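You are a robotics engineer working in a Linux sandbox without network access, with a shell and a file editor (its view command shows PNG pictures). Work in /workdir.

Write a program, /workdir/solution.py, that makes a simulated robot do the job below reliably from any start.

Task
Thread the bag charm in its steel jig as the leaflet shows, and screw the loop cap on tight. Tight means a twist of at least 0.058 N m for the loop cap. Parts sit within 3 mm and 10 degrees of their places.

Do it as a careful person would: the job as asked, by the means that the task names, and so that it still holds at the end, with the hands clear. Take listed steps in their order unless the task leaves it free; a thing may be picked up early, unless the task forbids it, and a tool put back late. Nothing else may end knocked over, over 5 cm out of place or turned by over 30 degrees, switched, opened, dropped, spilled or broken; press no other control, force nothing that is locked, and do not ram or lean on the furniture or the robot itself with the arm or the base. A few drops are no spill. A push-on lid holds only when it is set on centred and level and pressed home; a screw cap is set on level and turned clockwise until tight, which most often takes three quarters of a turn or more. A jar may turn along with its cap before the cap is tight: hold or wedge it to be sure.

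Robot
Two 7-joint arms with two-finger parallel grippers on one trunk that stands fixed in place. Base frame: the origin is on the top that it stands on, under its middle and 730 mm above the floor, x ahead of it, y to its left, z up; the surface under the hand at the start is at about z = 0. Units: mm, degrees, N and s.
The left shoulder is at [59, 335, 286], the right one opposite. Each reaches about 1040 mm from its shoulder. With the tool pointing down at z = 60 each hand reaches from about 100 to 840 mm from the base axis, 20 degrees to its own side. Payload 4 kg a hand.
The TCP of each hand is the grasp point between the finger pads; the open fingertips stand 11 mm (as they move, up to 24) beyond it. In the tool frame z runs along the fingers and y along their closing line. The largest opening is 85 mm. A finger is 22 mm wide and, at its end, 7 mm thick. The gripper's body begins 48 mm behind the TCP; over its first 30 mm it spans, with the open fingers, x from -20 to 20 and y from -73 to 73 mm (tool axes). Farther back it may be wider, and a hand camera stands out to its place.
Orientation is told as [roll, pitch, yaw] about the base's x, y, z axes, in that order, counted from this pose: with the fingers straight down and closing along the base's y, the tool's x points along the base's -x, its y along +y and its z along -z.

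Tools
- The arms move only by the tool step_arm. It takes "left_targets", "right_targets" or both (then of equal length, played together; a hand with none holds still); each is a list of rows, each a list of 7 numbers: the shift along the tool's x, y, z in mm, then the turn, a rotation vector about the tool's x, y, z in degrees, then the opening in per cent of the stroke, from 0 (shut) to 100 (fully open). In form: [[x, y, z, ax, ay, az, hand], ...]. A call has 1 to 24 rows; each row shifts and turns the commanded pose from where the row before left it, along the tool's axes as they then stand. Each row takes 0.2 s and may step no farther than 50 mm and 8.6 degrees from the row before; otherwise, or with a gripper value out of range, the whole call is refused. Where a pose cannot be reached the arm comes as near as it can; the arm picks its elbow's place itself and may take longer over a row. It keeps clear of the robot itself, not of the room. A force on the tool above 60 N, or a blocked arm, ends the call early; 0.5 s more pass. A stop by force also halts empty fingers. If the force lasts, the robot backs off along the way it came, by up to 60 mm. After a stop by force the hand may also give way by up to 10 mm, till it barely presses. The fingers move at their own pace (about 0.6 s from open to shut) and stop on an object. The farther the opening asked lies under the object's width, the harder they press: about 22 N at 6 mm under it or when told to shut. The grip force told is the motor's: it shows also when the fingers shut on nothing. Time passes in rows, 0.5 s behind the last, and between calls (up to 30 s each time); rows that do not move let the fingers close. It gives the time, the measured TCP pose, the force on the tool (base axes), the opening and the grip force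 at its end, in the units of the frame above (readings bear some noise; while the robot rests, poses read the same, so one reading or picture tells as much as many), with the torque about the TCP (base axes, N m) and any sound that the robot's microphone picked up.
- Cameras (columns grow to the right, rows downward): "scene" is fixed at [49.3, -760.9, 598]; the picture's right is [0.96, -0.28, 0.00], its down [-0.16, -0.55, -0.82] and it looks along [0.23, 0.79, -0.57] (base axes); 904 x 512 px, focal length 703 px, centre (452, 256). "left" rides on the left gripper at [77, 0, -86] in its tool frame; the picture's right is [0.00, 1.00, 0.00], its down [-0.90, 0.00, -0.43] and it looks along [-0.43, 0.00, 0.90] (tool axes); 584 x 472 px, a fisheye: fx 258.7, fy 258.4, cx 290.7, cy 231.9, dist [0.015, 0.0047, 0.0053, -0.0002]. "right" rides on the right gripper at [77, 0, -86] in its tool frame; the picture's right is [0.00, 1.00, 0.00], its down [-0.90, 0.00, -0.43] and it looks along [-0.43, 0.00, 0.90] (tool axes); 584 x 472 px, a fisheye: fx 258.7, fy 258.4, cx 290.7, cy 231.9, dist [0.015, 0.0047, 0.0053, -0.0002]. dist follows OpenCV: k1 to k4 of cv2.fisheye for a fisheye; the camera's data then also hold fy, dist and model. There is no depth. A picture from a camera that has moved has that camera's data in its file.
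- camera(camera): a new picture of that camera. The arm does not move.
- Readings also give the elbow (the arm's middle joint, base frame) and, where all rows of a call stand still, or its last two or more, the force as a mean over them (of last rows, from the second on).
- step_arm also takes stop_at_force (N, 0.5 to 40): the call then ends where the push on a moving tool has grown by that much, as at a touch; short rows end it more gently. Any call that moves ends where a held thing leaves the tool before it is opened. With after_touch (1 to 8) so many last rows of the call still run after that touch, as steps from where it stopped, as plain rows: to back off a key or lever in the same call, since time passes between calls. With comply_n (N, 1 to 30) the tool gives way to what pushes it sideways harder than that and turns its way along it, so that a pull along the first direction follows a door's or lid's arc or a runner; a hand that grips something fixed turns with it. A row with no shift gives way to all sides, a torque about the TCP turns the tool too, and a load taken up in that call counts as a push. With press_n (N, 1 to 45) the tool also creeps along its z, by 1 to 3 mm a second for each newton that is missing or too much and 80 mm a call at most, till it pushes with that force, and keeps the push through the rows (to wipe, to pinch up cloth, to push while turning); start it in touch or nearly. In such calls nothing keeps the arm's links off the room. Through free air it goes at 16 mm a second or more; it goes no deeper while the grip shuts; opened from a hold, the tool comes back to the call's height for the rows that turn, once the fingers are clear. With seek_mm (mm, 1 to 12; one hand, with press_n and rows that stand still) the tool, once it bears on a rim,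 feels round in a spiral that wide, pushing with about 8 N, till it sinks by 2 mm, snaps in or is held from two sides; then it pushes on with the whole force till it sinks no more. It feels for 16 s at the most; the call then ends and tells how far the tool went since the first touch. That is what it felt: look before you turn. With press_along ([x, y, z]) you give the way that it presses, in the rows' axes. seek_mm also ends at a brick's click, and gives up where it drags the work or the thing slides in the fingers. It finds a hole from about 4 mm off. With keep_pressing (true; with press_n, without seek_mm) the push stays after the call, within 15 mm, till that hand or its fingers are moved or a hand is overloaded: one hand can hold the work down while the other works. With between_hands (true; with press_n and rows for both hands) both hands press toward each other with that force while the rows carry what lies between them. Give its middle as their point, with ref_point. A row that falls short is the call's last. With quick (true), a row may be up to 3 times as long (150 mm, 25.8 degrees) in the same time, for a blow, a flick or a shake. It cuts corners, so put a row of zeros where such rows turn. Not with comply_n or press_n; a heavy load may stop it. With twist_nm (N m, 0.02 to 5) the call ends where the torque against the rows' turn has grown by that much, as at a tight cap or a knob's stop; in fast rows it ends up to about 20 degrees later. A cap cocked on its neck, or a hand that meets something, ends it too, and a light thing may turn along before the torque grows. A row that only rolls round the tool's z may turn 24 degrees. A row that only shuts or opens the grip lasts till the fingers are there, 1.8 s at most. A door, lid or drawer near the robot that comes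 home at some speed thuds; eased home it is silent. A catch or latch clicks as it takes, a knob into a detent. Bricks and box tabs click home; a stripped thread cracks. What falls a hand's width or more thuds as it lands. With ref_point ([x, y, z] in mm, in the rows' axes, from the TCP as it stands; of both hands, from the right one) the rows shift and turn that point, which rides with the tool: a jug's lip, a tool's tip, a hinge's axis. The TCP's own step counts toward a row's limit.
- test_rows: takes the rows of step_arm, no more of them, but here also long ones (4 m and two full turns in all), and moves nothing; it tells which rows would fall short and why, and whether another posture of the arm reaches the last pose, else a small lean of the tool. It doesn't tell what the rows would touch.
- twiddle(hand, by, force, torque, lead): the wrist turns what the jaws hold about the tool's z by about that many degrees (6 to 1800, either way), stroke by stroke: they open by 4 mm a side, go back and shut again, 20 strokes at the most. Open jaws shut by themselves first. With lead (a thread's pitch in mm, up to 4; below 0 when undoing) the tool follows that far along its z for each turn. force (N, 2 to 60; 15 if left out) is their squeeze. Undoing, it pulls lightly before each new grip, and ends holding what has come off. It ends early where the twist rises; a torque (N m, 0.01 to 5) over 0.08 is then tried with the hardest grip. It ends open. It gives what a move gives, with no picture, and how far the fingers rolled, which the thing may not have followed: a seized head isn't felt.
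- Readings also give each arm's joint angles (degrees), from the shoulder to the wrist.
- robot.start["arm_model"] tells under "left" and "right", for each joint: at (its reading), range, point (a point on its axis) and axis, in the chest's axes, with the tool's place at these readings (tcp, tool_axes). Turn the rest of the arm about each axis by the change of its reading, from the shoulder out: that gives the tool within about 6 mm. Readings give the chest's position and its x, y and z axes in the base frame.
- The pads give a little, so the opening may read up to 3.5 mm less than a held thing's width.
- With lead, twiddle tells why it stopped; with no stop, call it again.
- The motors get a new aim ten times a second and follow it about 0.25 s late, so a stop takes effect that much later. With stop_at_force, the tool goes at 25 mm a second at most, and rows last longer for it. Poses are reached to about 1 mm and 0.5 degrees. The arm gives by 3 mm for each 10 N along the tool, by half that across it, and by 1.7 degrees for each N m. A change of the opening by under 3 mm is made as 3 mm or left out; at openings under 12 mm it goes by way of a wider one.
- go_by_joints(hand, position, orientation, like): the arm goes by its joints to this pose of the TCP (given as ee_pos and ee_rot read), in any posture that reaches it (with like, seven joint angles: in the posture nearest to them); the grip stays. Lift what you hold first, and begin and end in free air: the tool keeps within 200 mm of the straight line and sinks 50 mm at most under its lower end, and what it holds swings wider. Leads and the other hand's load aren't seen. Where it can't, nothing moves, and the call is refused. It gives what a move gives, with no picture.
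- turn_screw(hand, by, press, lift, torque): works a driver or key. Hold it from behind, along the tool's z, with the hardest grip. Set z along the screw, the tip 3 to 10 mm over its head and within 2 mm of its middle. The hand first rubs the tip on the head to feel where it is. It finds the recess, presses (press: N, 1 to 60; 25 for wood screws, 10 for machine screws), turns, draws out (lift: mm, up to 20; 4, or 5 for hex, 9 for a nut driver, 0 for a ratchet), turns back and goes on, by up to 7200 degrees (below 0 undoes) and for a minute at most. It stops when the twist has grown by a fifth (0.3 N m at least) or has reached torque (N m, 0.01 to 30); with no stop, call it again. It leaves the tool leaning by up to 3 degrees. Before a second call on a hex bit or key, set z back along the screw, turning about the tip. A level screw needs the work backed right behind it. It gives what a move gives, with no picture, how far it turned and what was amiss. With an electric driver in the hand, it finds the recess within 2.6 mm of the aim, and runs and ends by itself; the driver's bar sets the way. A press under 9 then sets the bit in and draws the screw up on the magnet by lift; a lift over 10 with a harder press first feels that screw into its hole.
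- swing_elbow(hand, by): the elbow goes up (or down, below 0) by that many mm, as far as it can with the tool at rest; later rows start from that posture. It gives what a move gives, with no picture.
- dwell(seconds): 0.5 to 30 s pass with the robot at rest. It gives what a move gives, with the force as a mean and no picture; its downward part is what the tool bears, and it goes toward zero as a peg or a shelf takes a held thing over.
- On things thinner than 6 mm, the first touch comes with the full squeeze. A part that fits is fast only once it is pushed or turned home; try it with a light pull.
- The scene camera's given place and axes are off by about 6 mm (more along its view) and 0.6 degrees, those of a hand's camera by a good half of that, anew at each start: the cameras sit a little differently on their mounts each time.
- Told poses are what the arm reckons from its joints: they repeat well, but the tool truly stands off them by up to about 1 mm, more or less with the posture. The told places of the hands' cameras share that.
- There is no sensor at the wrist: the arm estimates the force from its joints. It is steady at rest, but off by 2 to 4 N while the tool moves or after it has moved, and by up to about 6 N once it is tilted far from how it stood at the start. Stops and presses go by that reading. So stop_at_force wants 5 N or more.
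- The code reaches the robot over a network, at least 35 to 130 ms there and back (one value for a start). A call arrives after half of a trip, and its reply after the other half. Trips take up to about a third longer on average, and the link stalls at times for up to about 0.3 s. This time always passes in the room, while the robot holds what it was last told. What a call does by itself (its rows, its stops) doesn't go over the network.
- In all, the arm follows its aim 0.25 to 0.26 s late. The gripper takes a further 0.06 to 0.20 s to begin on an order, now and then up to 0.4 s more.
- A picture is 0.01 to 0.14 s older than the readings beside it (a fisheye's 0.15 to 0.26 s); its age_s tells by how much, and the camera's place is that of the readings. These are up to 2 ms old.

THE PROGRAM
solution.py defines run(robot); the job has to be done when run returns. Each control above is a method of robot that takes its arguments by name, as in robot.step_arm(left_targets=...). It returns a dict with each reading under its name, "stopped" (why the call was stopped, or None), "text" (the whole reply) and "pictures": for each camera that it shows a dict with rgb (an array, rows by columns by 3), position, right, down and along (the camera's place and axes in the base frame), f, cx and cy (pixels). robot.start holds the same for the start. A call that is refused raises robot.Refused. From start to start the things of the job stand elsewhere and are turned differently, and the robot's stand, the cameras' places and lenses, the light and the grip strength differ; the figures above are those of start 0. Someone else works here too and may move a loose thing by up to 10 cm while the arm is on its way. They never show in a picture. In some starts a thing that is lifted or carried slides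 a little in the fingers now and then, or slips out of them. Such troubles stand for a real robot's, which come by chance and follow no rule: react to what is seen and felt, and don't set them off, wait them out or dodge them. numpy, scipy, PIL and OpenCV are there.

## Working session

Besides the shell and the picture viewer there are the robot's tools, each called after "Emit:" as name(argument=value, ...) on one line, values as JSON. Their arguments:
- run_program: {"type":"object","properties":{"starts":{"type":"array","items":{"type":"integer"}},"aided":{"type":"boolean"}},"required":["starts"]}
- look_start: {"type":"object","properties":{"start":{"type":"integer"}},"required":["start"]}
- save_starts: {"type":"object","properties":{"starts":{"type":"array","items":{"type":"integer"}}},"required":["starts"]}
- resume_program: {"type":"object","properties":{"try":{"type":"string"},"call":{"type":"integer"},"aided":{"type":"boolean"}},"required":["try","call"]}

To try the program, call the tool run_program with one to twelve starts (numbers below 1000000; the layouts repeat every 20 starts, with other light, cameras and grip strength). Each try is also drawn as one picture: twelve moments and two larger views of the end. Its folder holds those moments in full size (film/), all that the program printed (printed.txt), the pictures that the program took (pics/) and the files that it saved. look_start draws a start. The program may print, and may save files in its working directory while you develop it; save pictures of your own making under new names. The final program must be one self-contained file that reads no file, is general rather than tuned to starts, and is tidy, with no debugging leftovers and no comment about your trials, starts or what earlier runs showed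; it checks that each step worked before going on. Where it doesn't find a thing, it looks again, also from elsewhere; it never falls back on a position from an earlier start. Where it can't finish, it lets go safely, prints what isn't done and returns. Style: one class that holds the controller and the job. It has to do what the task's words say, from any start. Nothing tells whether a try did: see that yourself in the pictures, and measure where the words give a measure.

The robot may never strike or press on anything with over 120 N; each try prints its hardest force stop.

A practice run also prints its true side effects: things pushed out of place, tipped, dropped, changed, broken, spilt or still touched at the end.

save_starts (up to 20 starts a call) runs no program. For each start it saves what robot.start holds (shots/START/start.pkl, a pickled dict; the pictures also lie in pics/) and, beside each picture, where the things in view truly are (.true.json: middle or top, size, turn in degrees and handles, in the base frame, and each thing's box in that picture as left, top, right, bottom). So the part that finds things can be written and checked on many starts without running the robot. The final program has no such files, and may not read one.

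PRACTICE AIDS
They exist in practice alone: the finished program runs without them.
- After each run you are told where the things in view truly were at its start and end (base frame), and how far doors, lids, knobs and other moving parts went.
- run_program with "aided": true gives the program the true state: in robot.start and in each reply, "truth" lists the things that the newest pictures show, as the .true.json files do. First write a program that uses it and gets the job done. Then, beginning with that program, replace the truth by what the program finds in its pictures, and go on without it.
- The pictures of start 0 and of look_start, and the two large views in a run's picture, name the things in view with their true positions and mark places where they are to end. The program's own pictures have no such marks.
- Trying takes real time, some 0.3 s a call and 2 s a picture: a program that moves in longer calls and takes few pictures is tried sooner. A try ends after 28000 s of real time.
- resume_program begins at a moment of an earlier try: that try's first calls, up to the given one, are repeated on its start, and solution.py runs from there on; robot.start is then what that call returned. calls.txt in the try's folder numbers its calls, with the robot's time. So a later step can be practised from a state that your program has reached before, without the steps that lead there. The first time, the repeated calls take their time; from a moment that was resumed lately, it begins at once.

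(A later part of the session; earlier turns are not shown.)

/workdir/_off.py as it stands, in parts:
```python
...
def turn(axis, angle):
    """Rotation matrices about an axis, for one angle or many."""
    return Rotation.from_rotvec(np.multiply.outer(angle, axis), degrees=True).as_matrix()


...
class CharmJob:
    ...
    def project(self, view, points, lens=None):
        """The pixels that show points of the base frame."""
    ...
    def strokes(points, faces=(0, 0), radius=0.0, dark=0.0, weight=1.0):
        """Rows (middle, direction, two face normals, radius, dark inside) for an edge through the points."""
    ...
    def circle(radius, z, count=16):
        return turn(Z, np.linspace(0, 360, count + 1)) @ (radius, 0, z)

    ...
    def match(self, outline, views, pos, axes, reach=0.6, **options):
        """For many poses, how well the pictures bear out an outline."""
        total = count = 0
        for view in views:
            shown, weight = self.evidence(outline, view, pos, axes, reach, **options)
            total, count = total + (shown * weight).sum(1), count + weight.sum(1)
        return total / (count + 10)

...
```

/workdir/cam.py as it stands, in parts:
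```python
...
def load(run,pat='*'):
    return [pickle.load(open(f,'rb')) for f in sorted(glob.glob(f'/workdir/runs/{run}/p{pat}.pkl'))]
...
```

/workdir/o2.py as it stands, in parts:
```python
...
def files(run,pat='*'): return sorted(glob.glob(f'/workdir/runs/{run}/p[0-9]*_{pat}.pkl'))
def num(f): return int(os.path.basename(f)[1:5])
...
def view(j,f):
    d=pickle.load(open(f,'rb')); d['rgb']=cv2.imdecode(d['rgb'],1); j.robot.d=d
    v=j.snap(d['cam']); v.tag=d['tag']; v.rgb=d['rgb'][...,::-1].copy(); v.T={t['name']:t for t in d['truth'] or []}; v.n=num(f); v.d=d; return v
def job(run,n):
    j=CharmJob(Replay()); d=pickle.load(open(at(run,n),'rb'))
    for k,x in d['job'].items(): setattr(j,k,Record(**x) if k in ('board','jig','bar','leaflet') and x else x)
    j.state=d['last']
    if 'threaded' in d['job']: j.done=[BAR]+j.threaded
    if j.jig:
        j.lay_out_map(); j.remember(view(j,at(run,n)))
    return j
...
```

```bash
cd /workdir; cat src/dev.py src/stress.py; cat mk.sh ed.py o2.py rep.py fin.py mk_exp.py
```

```text
import contextlib, pickle, time, traceback


class Spy:
    def __init__(self, robot):
        self.r = robot; self.start = robot.start; self.Refused = robot.Refused; self.T = {}; self.n = 0; self.fresh = set()
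        self.upd(robot.start); self.last = robot.start; self.cpu = time.process_time()

    def why(self, kw):
        j, h = self.job, kw['hand']; q0 = j.joints(h); g = j.gap(h)
        B = j.arm_balls(h, np.linspace(q0, kw['like'], 60), np.concatenate([j.hand_balls(g), j.finger_balls(g)])); c = j.clearance(h, B)
        return 'stand %.0f column %.0f %.0f other %.0f' % (c[:, :6].min(), *c[:, -3:].min(0)) + ' %s %s %s' % (h, q0.round(), np.round(kw['like']))

    def upd(self, r):
        self.fresh = {t['name'] for t in r.get('truth') or []}
        for t in r.get('truth') or []: self.T[t['name']] = t

    def __getattr__(self, k):
        def call(**kw):
            cpu = time.process_time() - self.cpu
            try: r = getattr(self.r, k)(**kw)
            except self.Refused as e: print('   REFUSED', self.n, self.why(kw)); raise
            self.n += 1; self.upd(r)
            if k == 'go_by_joints':
                key = kw['hand'] + '_joint angles'; dq = abs(np.subtract(r[key], self.last[key])).max(); dt = r['time_s'] - self.last['time_s'] - cpu
                if dt > dq / 20 + 2.7: print('   SLOW', self.n, '%.0f deg %.1f s' % (dq, dt), 'cpu %.1f' % cpu, self.why(kw))
            if 'left_joint angles' in r: self.last = r; self.cpu = time.process_time()
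            if k == 'camera': self.pic = r
            st = r.get('stopped')
            if st and 'as much as was asked' not in st: print('   STOP', self.n, k, st[:120])
            if r.get('heard'): print('   HEARD', self.n, r['heard'])
            if k == 'twiddle' and st: print('   twiddle', self.n, [l for l in r['text'].splitlines() if not l.startswith(('left', 'right', 'chest', 'time'))], r[kw['hand'] + '_joint angles'])
            return r
        return call


class Dev(CharmJob):
    KEEP = True

    def log(self, *a):
        print('%d %.0f' % (self.robot.n, self.state['time_s']), *a)

    def tr(self, name):
        t = self.robot.T.get(name)
        if not t: return None, ''
        c = np.array(t['centre']); y = np.radians(t['yaw'])
        if name == CAP and t['tilt'] < 45: c = c - 6 * Z
        return c, '%sT yaw %d tilt %d' % ('' if name in self.robot.fresh else 'old', t['yaw'], t['tilt'])

    def desc(self, name, f):
        c, s = self.tr(name)
        if name == CAP and c is not None and abs(f.axes[2, 2]) < 0.7: c = c - 6 * f.axes[:, 2]
        return '%s m %.2f tilt %.0f yaw %.0f err %s %s' % (f.pos, getattr(f, 'mark', 0), np.degrees(np.arccos(np.clip(f.axes[2, 2], -1, 1))), heading(f.axes[:, 0]), None if c is None else f.pos - c, s)

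    def snap(self, hand):
        v = super().snap(hand); v.n = self.robot.n
        if self.KEEP:
            r = self.robot.pic; d = dict(r['pictures'][hand]); d['truth'] = r.get('truth'); d['cam'] = hand
            d['tag'] = [f.name for f in traceback.extract_stack() if f.name not in ('snap', 'look', '<listcomp>', 'wrapped')][-1]
            d['last'] = {k: x for k, x in self.state.items() if k not in ('pictures', 'truth')}
            d['job'] = {k: (vars(x) if isinstance(x, Record) else x) for k, x in vars(self).items() if k in ('lens', 'board', 'jig', 'bar', 'leaflet', 'table_hue', 'done', 'equations', 'aim', 'opening')}
            d['rgb'] = cv2.imencode('.png', np.asarray(d['rgb']))[1]
            pickle.dump(d, open(f'p{v.n:04d}_{d["tag"]}.pkl', 'wb'))
        return v

    def survey(self):
        super().survey(); self.log('survey board', self.board.pos, 'jig', self.jig.pos, '%.2f' % self.jig.mark, [self.lens[h][6:8] for h in HANDS])

    def fit_part(self, name, views, near):
        f = super().fit_part(name, views, near); self.log('  fit', name, [v.n for v in views], self.desc(name, f)); return f

    def shows(self, name, views, found):
        ok = super().shows(name, views, found)
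        self.log('  shows', traceback.extract_stack()[-2].name, ok, 'col %.2f' % found.alike, self.desc(name, found) if len(views) == 1 or not ok else ''); return ok

    def fit_bar(self, views, foot):
        f = super().fit_bar(views, foot); c, s = self.tr(BAR)
        self.log('  bar tip', (f.axes[:, 2] * 127)[:2], 'm %.2f' % f.mark, 'jig', self.jig.pos[:2], '%.1f' % heading(self.jig.axes[:, 0]), '%.2f' % self.jig.mark, c, s); return f

    def plan_pick(self, *a):
        t = time.time(); g = super().plan_pick(*a)
        self.log('  plan %.1f' % g.cost, *((g.hand, 'seat', g.seat, 'z', g.axes[:, 2], 'gap', g.gap) if np.isfinite(g.cost) else ()), '%.1fs' % (time.time() - t)); return g

    def fit_held(self, name, views, held):
        if self.KEEP: pickle.dump((name, [v.n for v in views], vars(held)), open(f'h{views[0].n:04d}.pkl', 'wb'))
        real, held = held, Record(**vars(held))
        try: return super().fit_held(name, views, real)
        finally:
            c, s = self.tr(name); p, A = self.pose(views[0].hand); p0, A0 = views[0].tool; f = self.lastfit
            self.log('  held', held.pos, '->', (f.pos - p0) @ A0, 'turn', Rotation.from_matrix(A0.T @ f.axes @ held.axes.T).as_rotvec(degrees=True), 'm %.2f' % f.mark, 'true', None if c is None else (c - p) @ A, s)

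    def nudge(self, name, thing, stroke):
        super().nudge(name, thing, stroke); self.log('  NUDGE', thing.pos, self.tr(name))

    def insert(self, hand, name, held):
        self.pecks = []
        try: return super().insert(hand, name, held)
        finally: self.log('  pecks', *self.pecks)

    peck_at = None

    def peck(self, hand, name, held, place, sinks):
        self.peck_at = self.mate * (1, 1, 0) + place * Z - self.aim[hand][1] @ held.pos
        try: return super().peck(hand, name, held, place, sinks)
        finally: self.peck_at = None

    def find_mate(self, *a):
        self.mate = super().find_mate(*a); return self.mate

    def keep_hold(self, hand):
        if self.peck_at is not None: self.pecks.append(self.pose(hand)[0] - self.peck_at)
        super().keep_hold(hand)

    def set_down(self, hand, name, *a):
        super().set_down(hand, name, *a); self.log('  SETDOWN', self.tr(name), self.aim[hand][1][:, 2])

    def see_cap(self, views):
        r = super().see_cap(views); self.log('  cap yaw %.0f lean %s' % r, self.tr(CAP), 'jig', self.jig.pos, self.tr('beading jig')); return r

    def refit(self, name, views, *a, **k):
        f = self.lastfit = super().refit(name, views, *a, **k)
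        if traceback.extract_stack()[-2].name == 'pick': self.log('  hover', self.desc(name, f))
        return f

    def feel(self, hand):
        r = super().feel(hand); self.log('  feel', hand, r[:3], r[5], self.gap(hand), self.pose(hand)[0]); return r

    def thread(self, name):
        self.log('==', name); super().thread(name)

    def tighten_cap(self, hand):
        self.log('== tighten', self.tr(CAP)); super().tighten_cap(hand); self.log('tight', self.tr(CAP))


def run(robot):
    np.set_printoptions(precision=1, suppress=True, linewidth=250)
    with open('log.txt', 'w', buffering=1) as f, contextlib.redirect_stdout(f):
        j = Dev(Spy(robot)); j.robot.job = j; t = time.process_time()
        try: j.work()
        except Exception: traceback.print_exc(file=f)
        j.log('END cpu %.0f' % (time.process_time() - t))

class Stress(Dev):
    did = ()
    def pick(self, name, thing, grasp):
        held = super().pick(name, thing, grasp)
        if held and name not in self.did and name != BAR:
            self.did += (name,); hand = grasp.hand
            g = np.random.default_rng(int(abs(self.board.pos[0] * 1000)) + len(self.did)); r = PARTS[name].width / 2 + 3; u = g.uniform(-1, 1); s = g.choice([1, -1])
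            spots = [(s * (30 + r), 30 * u), (20 * u, s * (40 + r)), (s * (10 + r), 15 * u), (8 * u, s * (20 + r)), (92 - 10 - r, 125 + 12 * u)]
            p = self.jig.pos + self.jig.axes @ (*spots[g.integers(4)], 0); p[2] = self.floor(p) + r
            if g.random() < 0.45: p = self.jig.pos + (*g.normal(0, 35, 2), 185)
            A = np.array([turn(Z, a) @ turn(Y, b) @ turn(Z, c) @ DOWN for a in range(0, 360, 30) for b in (0., 20., 40.) for c in (0., 90., 180., 270.)])
            for up in (2, 6, 10, 16, 24):
                cost = self.rate_poses(hand, p + up * Z - A @ held.pos, A, self.gap(hand) + 6)
                if np.isfinite(cost.min()): break
            else: return held
            pos, axes = self.easiest(hand, p + up * Z - A @ held.pos - 30 * A[:, :, 2], A, cost)
            self.travel(hand, pos, axes); self.shift(hand, 30 * axes[:, 2], step=4)
            self.set_grip(hand, self.gap(hand) + 7); self.load[hand] = EMPTY; self.shift(hand, -45 * axes[:, 2])
            self.log('  SETDOWN PLACED', p - self.jig.pos, up); self.shift(hand, 30 * Z)
            raise Failed('placed')
        return held
    def tighten_cap(self, hand): raise Lost('enough')
Dev = Stress
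cd /workdir; cat src/[0-4]*.py src/dev.py > solution.py; python3 -m py_compile solution.py

def sub(f,a,b,n=1):
    f='/workdir/src/'+f; s=open(f).read(); assert s.count(a)>=1,(f,a); open(f,'w').write(s.replace(a,b) if n==0 else s.replace(a,b,n))
def between(f,a,b,new):
    f='/workdir/src/'+f; s=open(f).read(); i=s.index(a); k=s.index(b,i+1) if b else len(s); open(f,'w').write(s[:i]+new+s[k:])
H,M,S,F,D,P,J='00_head.py','10_motion.py','20_sight.py','21_fit.py','22_find.py','30_plan.py','40_job.py'
import os,glob,pickle,numpy as np,cv2,sys,time
np.set_printoptions(precision=2,suppress=True,linewidth=220)
open('/workdir/_off.py','w').write(''.join(open(f).read() for f in sorted(glob.glob('/workdir/src/[0-4]*.py'))))
from _off import *
from cam import tile
class Replay:
    start=pickle.load(open('/workdir/shots/0/start.pkl','rb'))
    def dwell(s,seconds): return s.d['last']
    def camera(s,camera): return {'pictures':{camera:s.d}}
def files(run,pat='*'): return sorted(glob.glob(f'/workdir/runs/{run}/p[0-9]*_{pat}.pkl'))
def num(f): return int(os.path.basename(f)[1:5])
def at(run,n):
    return [f for f in files(run) if num(f)<=n][-1]
def view(j,f):
    d=pickle.load(open(f,'rb')); d['rgb']=cv2.imdecode(d['rgb'],1); j.robot.d=d
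    v=j.snap(d['cam']); v.tag=d['tag']; v.rgb=d['rgb'][...,::-1].copy(); v.T={t['name']:t for t in d['truth'] or []}; v.n=num(f); v.d=d; return v
def job(run,n):
    j=CharmJob(Replay()); d=pickle.load(open(at(run,n),'rb'))
    for k,x in d['job'].items(): setattr(j,k,Record(**x) if k in ('board','jig','bar','leaflet') and x else x)
    j.state=d['last']
    if 'threaded' in d['job']: j.done=[BAR]+j.threaded
    if j.jig:
        j.lay_out_map(); j.remember(view(j,at(run,n)))
    return j
def get(run,*ns):
    j=job(run,ns[-1]); return j,[view(j,at(run,n)) for n in ns]
def crop(j,v,at,size=60,k=4,name=None,f=None):
    m=j.project(v,np.asarray(at,float)); u,w=int(m[0])-size//2,int(m[1])-size//2
    im=cv2.getRectSubPix(v.rgb,(size,size),(u+size/2-.5,w+size/2-.5)); im=cv2.resize((255*(im/255)**.75).astype(np.uint8),None,fx=k,fy=k,interpolation=cv2.INTER_CUBIC)
    if f is not None:
        o=j.outline(name); s=unit((v.eye-f.pos-f.axes@o[:,:3].mean(0))@f.axes); e,wt=j.evidence(o,v,f.pos[None],f.axes[None],behind_fingers=False)
        P=f.pos+(o[:,:3]+unit(np.cross(o[:,3:6],s))*o[:,12:13])@f.axes.T
        for q,a in zip((j.project(v,P)-[u,w]+.5)*k-.5,wt[0]):
            if a>0.3 and 0<=q.min() and q.max()<size*k-1: im[int(round(q[1])),int(round(q[0]))]=(0,255,0)
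    cv2.putText(im,str(v.n),(2,12),0,0.45,(0,255,255))
    return im
import sys,re,glob
def c(l):
    l=re.sub(r'\[ +','[',l); l=re.sub(' +',' ',l); return l.replace('array(','').replace('. ',' ').replace('.]',']').replace(' ]',']').replace('; the commanded pose is now the measured one','').rstrip()
for d in sorted(glob.glob(f'runs/{sys.argv[1]}*'),key=lambda d:int(d.split('start')[1])):
    L=open(d+'/log.txt').read().splitlines(); print('#',d[5:],c(L[-1]),'OK' if L[-2].startswith('The charm') else 'FAIL'); last=None; n=0
    for l in L[:-1]:
        keep=not re.match(r'\d+ \d+ ',l) and 'twiddle' not in l and 'STOP' not in l or 'SETDOWN' in l or 'NUDGE' in l or ('pecks' in l and l.count('[')>2) or 'shows seated False' in l
        if keep and not l.startswith(('  File','    ','The charm')):
            l=c(l)
            if 'pecks' in l: l=l[:l.index('pecks')]+'pecks x%d last %s'%(l.count('['),l[l.rindex('['):])
            if l!=last and n<int(sys.argv[2] if sys.argv[2:] else 12): print('   ',l[:190]); n+=1
            last=l
import sys,glob,pickle,numpy as np,re
for d in sorted(glob.glob(f'runs/{sys.argv[1]}*'),key=lambda d:int(d.split('start')[1])):
    L=open(d+'/log.txt').read().splitlines(); i=[k for k,l in enumerate(L) if '== tighten' in l]
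    if not i: continue
    L=L[i[0]:]; out=[]
    for l in L:
        if 'cap yaw' in l: out.append('y%s/%s'%(l.split()[4],(int(re.search(r'T yaw (-?\d+)',l)[1])%180)))
        elif 'fingers rolled' in l: out.append('tw')
        elif 'feel' in l and float(l.replace(']','').split()[-1])>150: w=l.split(']')[1].split(); out.append('%s|%s'%(w[0],w[1]))
        elif ' tight' in l and 'T yaw' in l: out.append('T%d'%(int(re.search(r'T yaw (-?\d+)',l)[1])%180))
        elif l.startswith('loop cap'): out.append('!'+l[10:30])
    print(d[14:],*out)
import sys,glob,pickle,base64
run,call=sys.argv[1],int(sys.argv[2])
fs=[f for f in sorted(glob.glob(f'runs/{run}/p[0-9]*.pkl')) if int(f.split('/p')[-1][:4])<=call]
d=pickle.load(open(fs[-1],'rb'))['job']
src=''.join(open(f).read() for f in sorted(glob.glob('src/[0-4]*.py')))+open('src/dev.py').read()+'\n'+open('src/am.py').read()
src+=f'''
STATE={base64.b64encode(pickle.dumps(d))!r}
def run(robot):
    import base64
    np.set_printoptions(precision=1, suppress=True, linewidth=250)
    with open('log.txt','w',buffering=1) as f, contextlib.redirect_stdout(f):
        robot.start=dict(robot.dwell(seconds=0.5)); robot.start['arm_model']=AM
        j=Dev(Spy(robot)); j.robot.job=j; j.robot.n={call}+1
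        for k,x in pickle.loads(base64.b64decode(STATE)).items():
            if k not in ('aim','opening'): setattr(j,k,Record(**x) if k in ('board','jig','bar','leaflet') and x else x)
        j.opening={{h:(0.0 if j.state[h+'_grasp_force']>8 else min(j.gap(h),STROKE)) for h in HANDS}}
        j.lay_out_map()
        try: exp(j,j.robot)
        except Exception: traceback.print_exc(file=f)
def show(j,tag,h=None):
    T=j.robot.T
    j.log(tag,*[(n[:4],T[n]['centre'],T[n]['yaw'],T[n]['tilt']) for n in ('beading jig','charm bar','loop cap') if n in j.robot.fresh],*((j.pose(h)[0],j.state[h+'_ft_force'],j.state[h+'_ft_torque'][2],j.joints(h).round()) if h else ()))
'''+sys.stdin.read()
open('solution.py','w').write(src)
```

```bash
cd /workdir; cat > lf1.py <<'E'
import glob,pickle,numpy as np,json
np.set_printoptions(precision=1,suppress=True,linewidth=200)
for d in sorted(glob.glob('runs/03[1-9]*')):
    fs=sorted(glob.glob(d+'/p[0-9]*.pkl'))
    if len(fs)<12: continue
    T={}
    for f in fs[:12]:
        x=pickle.load(open(f,'rb'))
        for t in x['truth'] or []: T.setdefault(t['name'],t)
    L=x['job']['leaflet']; B=x['job']['board']
    t=[v for k,v in T.items() if 'leaf' in k]
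    if not t: print(d,'no truth',list(T)); continue
    t=t[0]; c=np.array(t['centre']); ax=L['axes']; n=np.array([*ax[:2,0],0]); n/=np.linalg.norm(n)
    print(d[5:],'est x',round((L['pos']-B['pos'])@B['axes'][:,0]),'yaw %.0f'%np.degrees(np.arctan2(n[1],n[0])),'T yaw',t['yaw'],'T-board',(c-B['pos'])@B['axes'],'d',round((c-L['pos'])@n),t['size'],t.get('tilt'), 'board',B['pos'][:2], '%.0f'%np.degrees(np.arctan2(B['axes'][1,0],B['axes'][0,0])))
E
python3 lf1.py; ls runs/039_start54 | head -30
```

```text
031_start21 est x 159 yaw 0 T yaw -90.0 T-board [242.6   3.2 133. ] d 84 [420.0, 193.0, 265.0] 0 board [256.4  -9.3] 0
031_start24 est x 179 yaw 0 T yaw -89.0 T-board [266.   23.6 133. ] d 88 [420.0, 193.0, 265.0] 0 board [356.   -8.9] 0
031_start25 est x 174 yaw 0 T yaw -91.0 T-board [263.6 -11.4 133. ] d 90 [420.0, 193.0, 265.0] 0 board [305.4  41.2] 0
031_start26 est x 164 yaw 4 T yaw -86.0 T-board [253.3  46.3 133. ] d 92 [420.0, 193.0, 265.0] 0 board [255.7  41.2] 0
031_start27 est x 191 yaw 4 T yaw -85.0 T-board [245.3  34.2 133. ] d 56 [420.0, 193.0, 265.0] 0 board [205.7  41.4] 0
031_start30 est x 162 yaw -8 T yaw -97.0 T-board [248.8   6.8 133. ] d 84 [420.0, 193.0, 265.0] 0 board [356.2  40.2] 0
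031_start34 est x 175 yaw -1 T yaw -91.0 T-board [260.1  47.1 133. ] d 84 [420.0, 193.0, 265.0] 0 board [206.   40.6] 0
031_start35 est x 155 yaw -4 T yaw -94.0 T-board [242.9 -27.2 133. ] d 88 [420.0, 193.0, 265.0] 0 board [256.  -59.1] 0
031_start36 est x 162 yaw -1 T yaw -90.0 T-board [257.4 -30.6 133. ] d 97 [420.0, 193.0, 265.0] 0 board [255.6  -9.1] 0
031_start37 est x 165 yaw 0 T yaw -91.0 T-board [260.  -14.7 133. ] d 95 [420.0, 193.0, 265.0] 0 board [306.   41.2] 0
031_start38 est x 173 yaw -2 T yaw -92.0 T-board [268.5 -22.8 133. ] d 97 [420.0, 193.0, 265.0] 0 board [255.4 -58.1] 0
031_start39 est x 176 yaw 2 T yaw -88.0 T-board [265.7  16.7 133. ] d 90 [420.0, 193.0, 265.0] 0 board [306.3  40.8] 0
032_start26 est x 164 yaw 4 T yaw -86.0 T-board [253.3  46.3 133. ] d 92 [420.0, 193.0, 265.0] 0 board [255.7  41.2] 0
034_start40 est x 175 yaw 0 T yaw -91.0 T-board [262.5 -23.6 133. ] d 87 [420.0, 193.0, 265.0] 0 board [355.4  -9. ] 0
034_start41 est x 152 yaw 0 T yaw -90.0 T-board [243.    3.1 133. ] d 91 [420.0, 193.0, 265.0] 0 board [256.   -9.3] 0
034_start42 est x 172 yaw 2 T yaw -88.0 T-board [264.4 -26.6 133. ] d 92 [420.0, 193.0, 265.0] 0 board [305.5  91.1] 0
034_start43 est x 165 yaw -6 T yaw -96.0 T-board [253.   16.3 133. ] d 86 [420.0, 193.0, 265.0] 0 board [356.1  -8.8] 0
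034_start44 est x 177 yaw 0 T yaw -89.0 T-board [266.1  23.  133. ] d 89 [420.0, 193.0, 265.0] 0 board [355.9  -8.5] 0
034_start45 est x 176 yaw -2 T yaw -91.0 T-board [261.9 -12.  133. ] d 86 [420.0, 193.0, 265.0] 0 board [307.1  41.4] 0
034_start46 est x 174 yaw 5 T yaw -86.0 T-board [253.   47.8 133. ] d 83 [420.0, 193.0, 265.0] 0 board [256.   40.3] -0
034_start47 est x 159 yaw 4 T yaw -85.0 T-board [245.5  33.1 133. ] d 89 [420.0, 193.0, 265.0] 0 board [205.5  41.5] 0
034_start48 est x 161 yaw 8 T yaw -83.0 T-board [246.4   7.4 133. ] d 85 [420.0, 193.0, 265.0] 0 board [206.6  41.3] 0
034_start49 est x 162 yaw 4 T yaw -86.0 T-board [256.2 -41.9 133. ] d 91 [420.0, 193.0, 265.0] 0 board [205.8 -59.1] 0
034_start50 est x 161 yaw -6 T yaw -97.0 T-board [248.9   5.  133. ] d 87 [420.0, 193.0, 265.0] 0 board [356.1  41.5] 0
034_start51 est x 198 yaw 12 T yaw -85.0 T-board [242.9  -8.8 133. ] d 42 [420.0, 193.0, 265.0] 0 board [306.   41.2] 0
035_start46 est x 174 yaw 5 T yaw -86.0 T-board [253.   47.8 133. ] d 83 [420.0, 193.0, 265.0] 0 board [256.   40.3] -0
036_start52 est x 149 yaw -6 T yaw -96.0 T-board [245.8  42.5 133. ] d 91 [420.0, 193.0, 265.0] 0 board [256.2  91.1] 0
036_start53 est x 184 yaw 0 T yaw -90.0 T-board [273.8 -16.9 133. ] d 90 [420.0, 193.0, 265.0] 0 board [306.2 -57.9] 0
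036_start54 est x 201 yaw -12 T yaw -91.0 T-board [260.3  45.4 133. ] d 48 [420.0, 193.0, 265.0] 0 board [205.8  41.9] 0
036_start55 est x 155 yaw -4 T yaw -94.0 T-board [243.5 -28.2 133. ] d 90 [420.0, 193.0, 265.0] 0 board [255.5 -58.3] 0
036_start56 est x 203 yaw 0 T yaw -90.0 T-board [256.9 -31.3 133. ] d 54 [420.0, 193.0, 265.0] 0 board [256.   -8.5] 0
036_start57 est x 170 yaw 0 T yaw -91.0 T-board [259.7 -15.2 133. ] d 90 [420.0, 193.0, 265.0] 0 board [306.2  41.6] 0
036_start58 est x 187 yaw -12 T yaw -92.0 T-board [268.  -22.4 133. ] d 85 [420.0, 193.0, 265.0] 0 board [256.  -58.9] 0
036_start59 est x 175 yaw 2 T yaw -88.0 T-board [265.7  16.1 133. ] d 91 [420.0, 193.0, 265.0] 0 board [306.4  42. ] 0
036_start60 est x 163 yaw -2 T yaw -91.0 T-board [262.  -23.5 133. ] d 100 [420.0, 193.0, 265.0] 0 board [356.   -8.8] 0
036_start62 est x 177 yaw 2 T yaw -88.0 T-board [263.9 -26.7 133. ] d 86 [420.0, 193.0, 265.0] 0 board [306.   91.3] 0
036_start63 est x 162 yaw -6 T yaw -96.0 T-board [253.2  16.  133. ] d 89 [420.0, 193.0, 265.0] 0 board [355.9  -8.7] 0
036_start66 est x 187 yaw -8 T yaw -86.0 T-board [253.2  46.  133. ] d 59 [420.0, 193.0, 265.0] 0 board [255.9  41.3] 0
037_start52 est x 149 yaw -6 T yaw -96.0 T-board [245.8  42.5 133. ] d 91 [420.0, 193.0, 265.0] 0 board [256.2  91.1] 0
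038_start54 est x 202 yaw -12 T yaw -91.0 T-board [260.3  45.6 133. ] d 46 [420.0, 193.0, 265.0] 0 board [205.8  41.7] 0
038_start58 est x 187 yaw -12 T yaw -92.0 T-board [268.  -22.1 133. ] d 85 [420.0, 193.0, 265.0] 0 board [256.  -59.2] 0
038_start62 est x 176 yaw 1 T yaw -88.0 T-board [263.9 -26.7 133. ] d 87 [420.0, 193.0, 265.0] 0 board [306.1  91.3] 0
039_start54 est x 201 yaw -12 T yaw -91.0 T-board [260.2  45.7 133. ] d 48 [420.0, 193.0, 265.0] 0 board [205.9  41.5] 0
039_start61 est x 154 yaw -1 T yaw -90.0 T-board [243.3   1.8 133. ] d 89 [420.0, 193.0, 265.0] 0 board [255.7  -8.4] 0
039_start64 est x 176 yaw 0 T yaw -89.0 T-board [265.9  23.8 133. ] d 90 [420.0, 193.0, 265.0] 0 board [356.1  -9.1] 0
039_start65 est x 166 yaw -2 T yaw -91.0 T-board [263.5 -11.3 133. ] d 98 [420.0, 193.0, 265.0] 0 board [305.5  41. ] 0
039_start67 est x 159 yaw 3 T yaw -85.0 T-board [245.7  33.7 133. ] d 88 [420.0, 193.0, 265.0] 0 board [205.3  41.1] 0
039_start68 est x 164 yaw 7 T yaw -83.0 T-board [247.3   8.9 133. ] d 85 [420.0, 193.0, 265.0] 0 board [205.7  40.4] -0
039_start69 est x 163 yaw 2 T yaw -86.0 T-board [256.6 -40.8 133. ] d 92 [420.0, 193.0, 265.0] 0 board [205.5 -59.9] -0
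039_start70 est x 160 yaw -8 T yaw -97.0 T-board [249.    5.7 133. ] d 88 [420.0, 193.0, 265.0] 0 board [356.   41.1] 0
calls.txt
film.png
h0046.pkl
h0677.pkl
h0688.pkl
h1162.pkl
log.txt
p0004_survey.pkl
p0006_survey.pkl
p0009_look_around.pkl
p0012_look_around.pkl
p0015_look_around.pkl
p0018_look_around.pkl
p0022_look_around.pkl
p0025_look_around.pkl
p0029_look_around.pkl
p0032_look_around.pkl
p0036_sight_bar.pkl
p0039_sight_bar.pkl
p0046_sight_bar.pkl
p0049_sight_bar.pkl
p0058_note_place.pkl
p0064_look_around.pkl
p0067_look_around.pkl
p0070_look_around.pkl
p0073_look_around.pkl
p0077_look_around.pkl
p0080_look_around.pkl
p0084_look_around.pkl
p0087_look_around.pkl
```

View /workdir/start0/pics/000_scene.png

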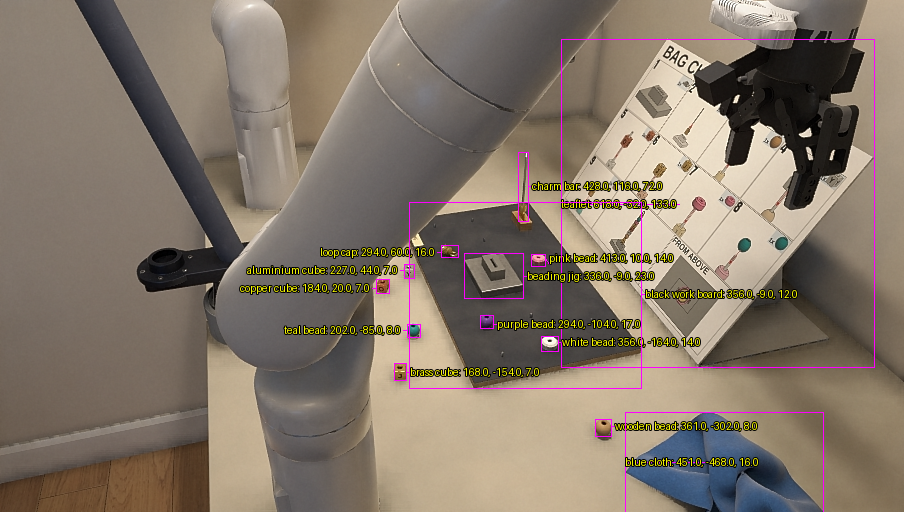

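```bash
cd /workdir; cat > lf2.py <<'E'
from o2 import *
run='039_start54'
fs=files(run)[:10]
j=job(run,num(fs[-1])+5)
ims=[cv2.resize(view(j,f).rgb,None,fx=0.68,fy=0.68) for f in fs]
cv2.imwrite('v.png',np.vstack([np.hstack(ims[:4]),np.hstack(ims[4:8]),np.hstack(ims[8:]+ims[:2])]))
E
python3 lf2.py
```

```text
(no output)
```

View /workdir/v.png

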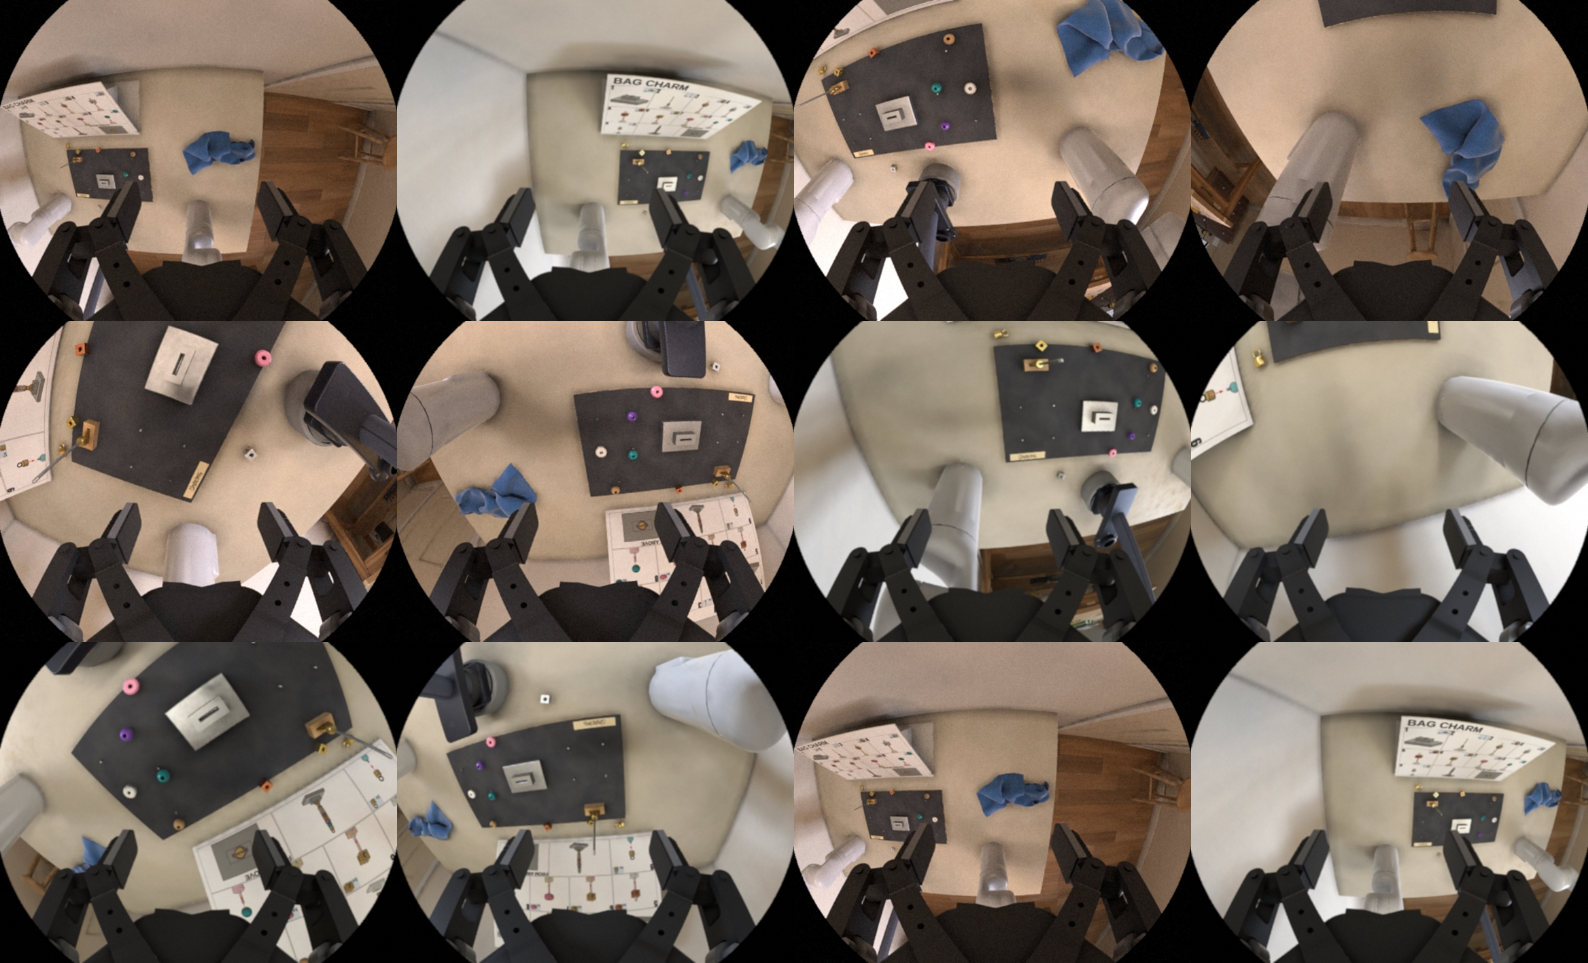

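```bash
cd /workdir; cat > lf3.py <<'E'
from o2 import *
runs=[d[5:] for d in sorted(glob.glob('runs/03[146]*'))]
for run in runs[::3]:
    fs=files(run)[:10]; j=job(run,num(files(run)[11])); vs=[view(j,f) for f in fs]
    T={}
    for v in vs: T.update(v.T)
    t=T['leaflet']; A=turn(Z,t['yaw']+90.); c=np.array(t['centre'])*(1,1,0)
    def outline(w,lo,hi):
        C=np.array([(0,w,lo),(0,w,hi),(0,-w,hi),(0,-w,lo),(0,w,lo)],float)
        return [j.strokes(np.linspace(a,b,30),dark=1) for a,b in zip(C,C[1:])]
    from scipy.optimize import minimize
    def f(p,sgn=1,reach=2.5):
        o=np.concatenate(outline(p[4],p[5],p[6])); o[:,3:6]*=sgn
        return -j.match(o,vs,(c+A@(p[0],p[1],0))[None],(A@turn(Z,p[2])@turn(Y,p[3]))[None],reach)[0]
    p=np.array([-92,0,0,26.5,210,0,297.]); sgn=1 if f(p,1,6)<f(p,-1,6) else -1
    for reach in (6,4,2.5):
        p=minimize(f,p,(sgn,reach),method='Nelder-Mead',options=dict(initial_simplex=np.vstack([p,p+np.diag([3,3,.7,.7,2,2,3])]),maxfev=250)).x
    print(run,sgn,p,round(f(p,sgn),2))
E
python3 lf3.py
```

```text
031_start21 1 [-98.58  -1.55   0.38  30.15 210.53   6.44 282.21] -1.68
031_start26 1 [-100.82   -0.52    0.52   30.54  210.47    7.65  282.64] -1.59
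031_start34 1 [-101.17   -0.07    0.23   30.41  210.69    8.52  283.39] -1.57
031_start37 1 [-101.12   -0.23    0.47   30.2   210.46    8.05  282.96] -1.7
034_start40 1 [-101.24   -0.03    0.57   30.85  210.71    8.07  282.25] -1.46
034_start43 1 [-100.49    0.45    0.52   29.97  210.45    7.72  283.28] -1.74
034_start46 1 [-100.87   -2.03    0.5    30.59  210.45    8.53  281.69] -1.62
034_start49 1 [-101.4     0.3     0.16   30.49  210.5     7.71  281.85] -1.64
036_start52 1 [-100.32    0.85    0.18   30.4   210.65    7.9   282.75] -1.62
036_start55 1 [-99.52   0.61   0.27  29.03 210.53   5.39 287.7 ] -1.4
036_start58 1 [-100.7     0.82    0.16   30.28  210.78    7.46  282.77] -1.49
036_start62 1 [-101.36    0.14    0.52   30.77  210.77    9.3   282.84] -1.52
```

```bash
cd /workdir; cat > lf4.py <<'E'
from o2 import *
out=[]
for run in ('036_start54','036_start58','034_start51'):
    fs=files(run)[:10]; j=job(run,num(files(run)[11])); vs=[view(j,f) for f in fs]
    T={}
    for v in vs: T.update(v.T)
    t=T['leaflet']; A=turn(Z,t['yaw']+90.); c=np.array(t['centre'])*(1,1,0)
    row=[]
    for v in vs[:2]:
        m=j.project(v,c+130*Z); u,w=int(m[0])-150,int(m[1])-70
        im=cv2.resize(cv2.getRectSubPix(v.rgb,(300,140),(u+149.5,w+69.5)),None,fx=2.6,fy=2.6,interpolation=cv2.INTER_CUBIC)
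        for x0,lean,lo,hi,col in ((-100.5,30.3,8,283,(0,255,0)),(-96.5,26.5,0,297,(0,0,255))):
            C=np.array([(0,210,lo),(0,210,hi),(0,-210,hi),(0,-210,lo),(0,210,lo)],float)
            P=np.concatenate([np.linspace(a,b,25) for a,b in zip(C,C[1:])])@(A@turn(Y,lean)).T+c+A[:,0]*x0
            for q in (j.project(v,P)-[u,w]+.5)*2.6-.5: cv2.circle(im,tuple(np.int32(q.round())),1,col,-1)
        row.append(im)
    out.append(np.hstack(row))
cv2.imwrite('v.png',np.vstack(out))
E
python3 lf4.py
```

```text
(no output)
```

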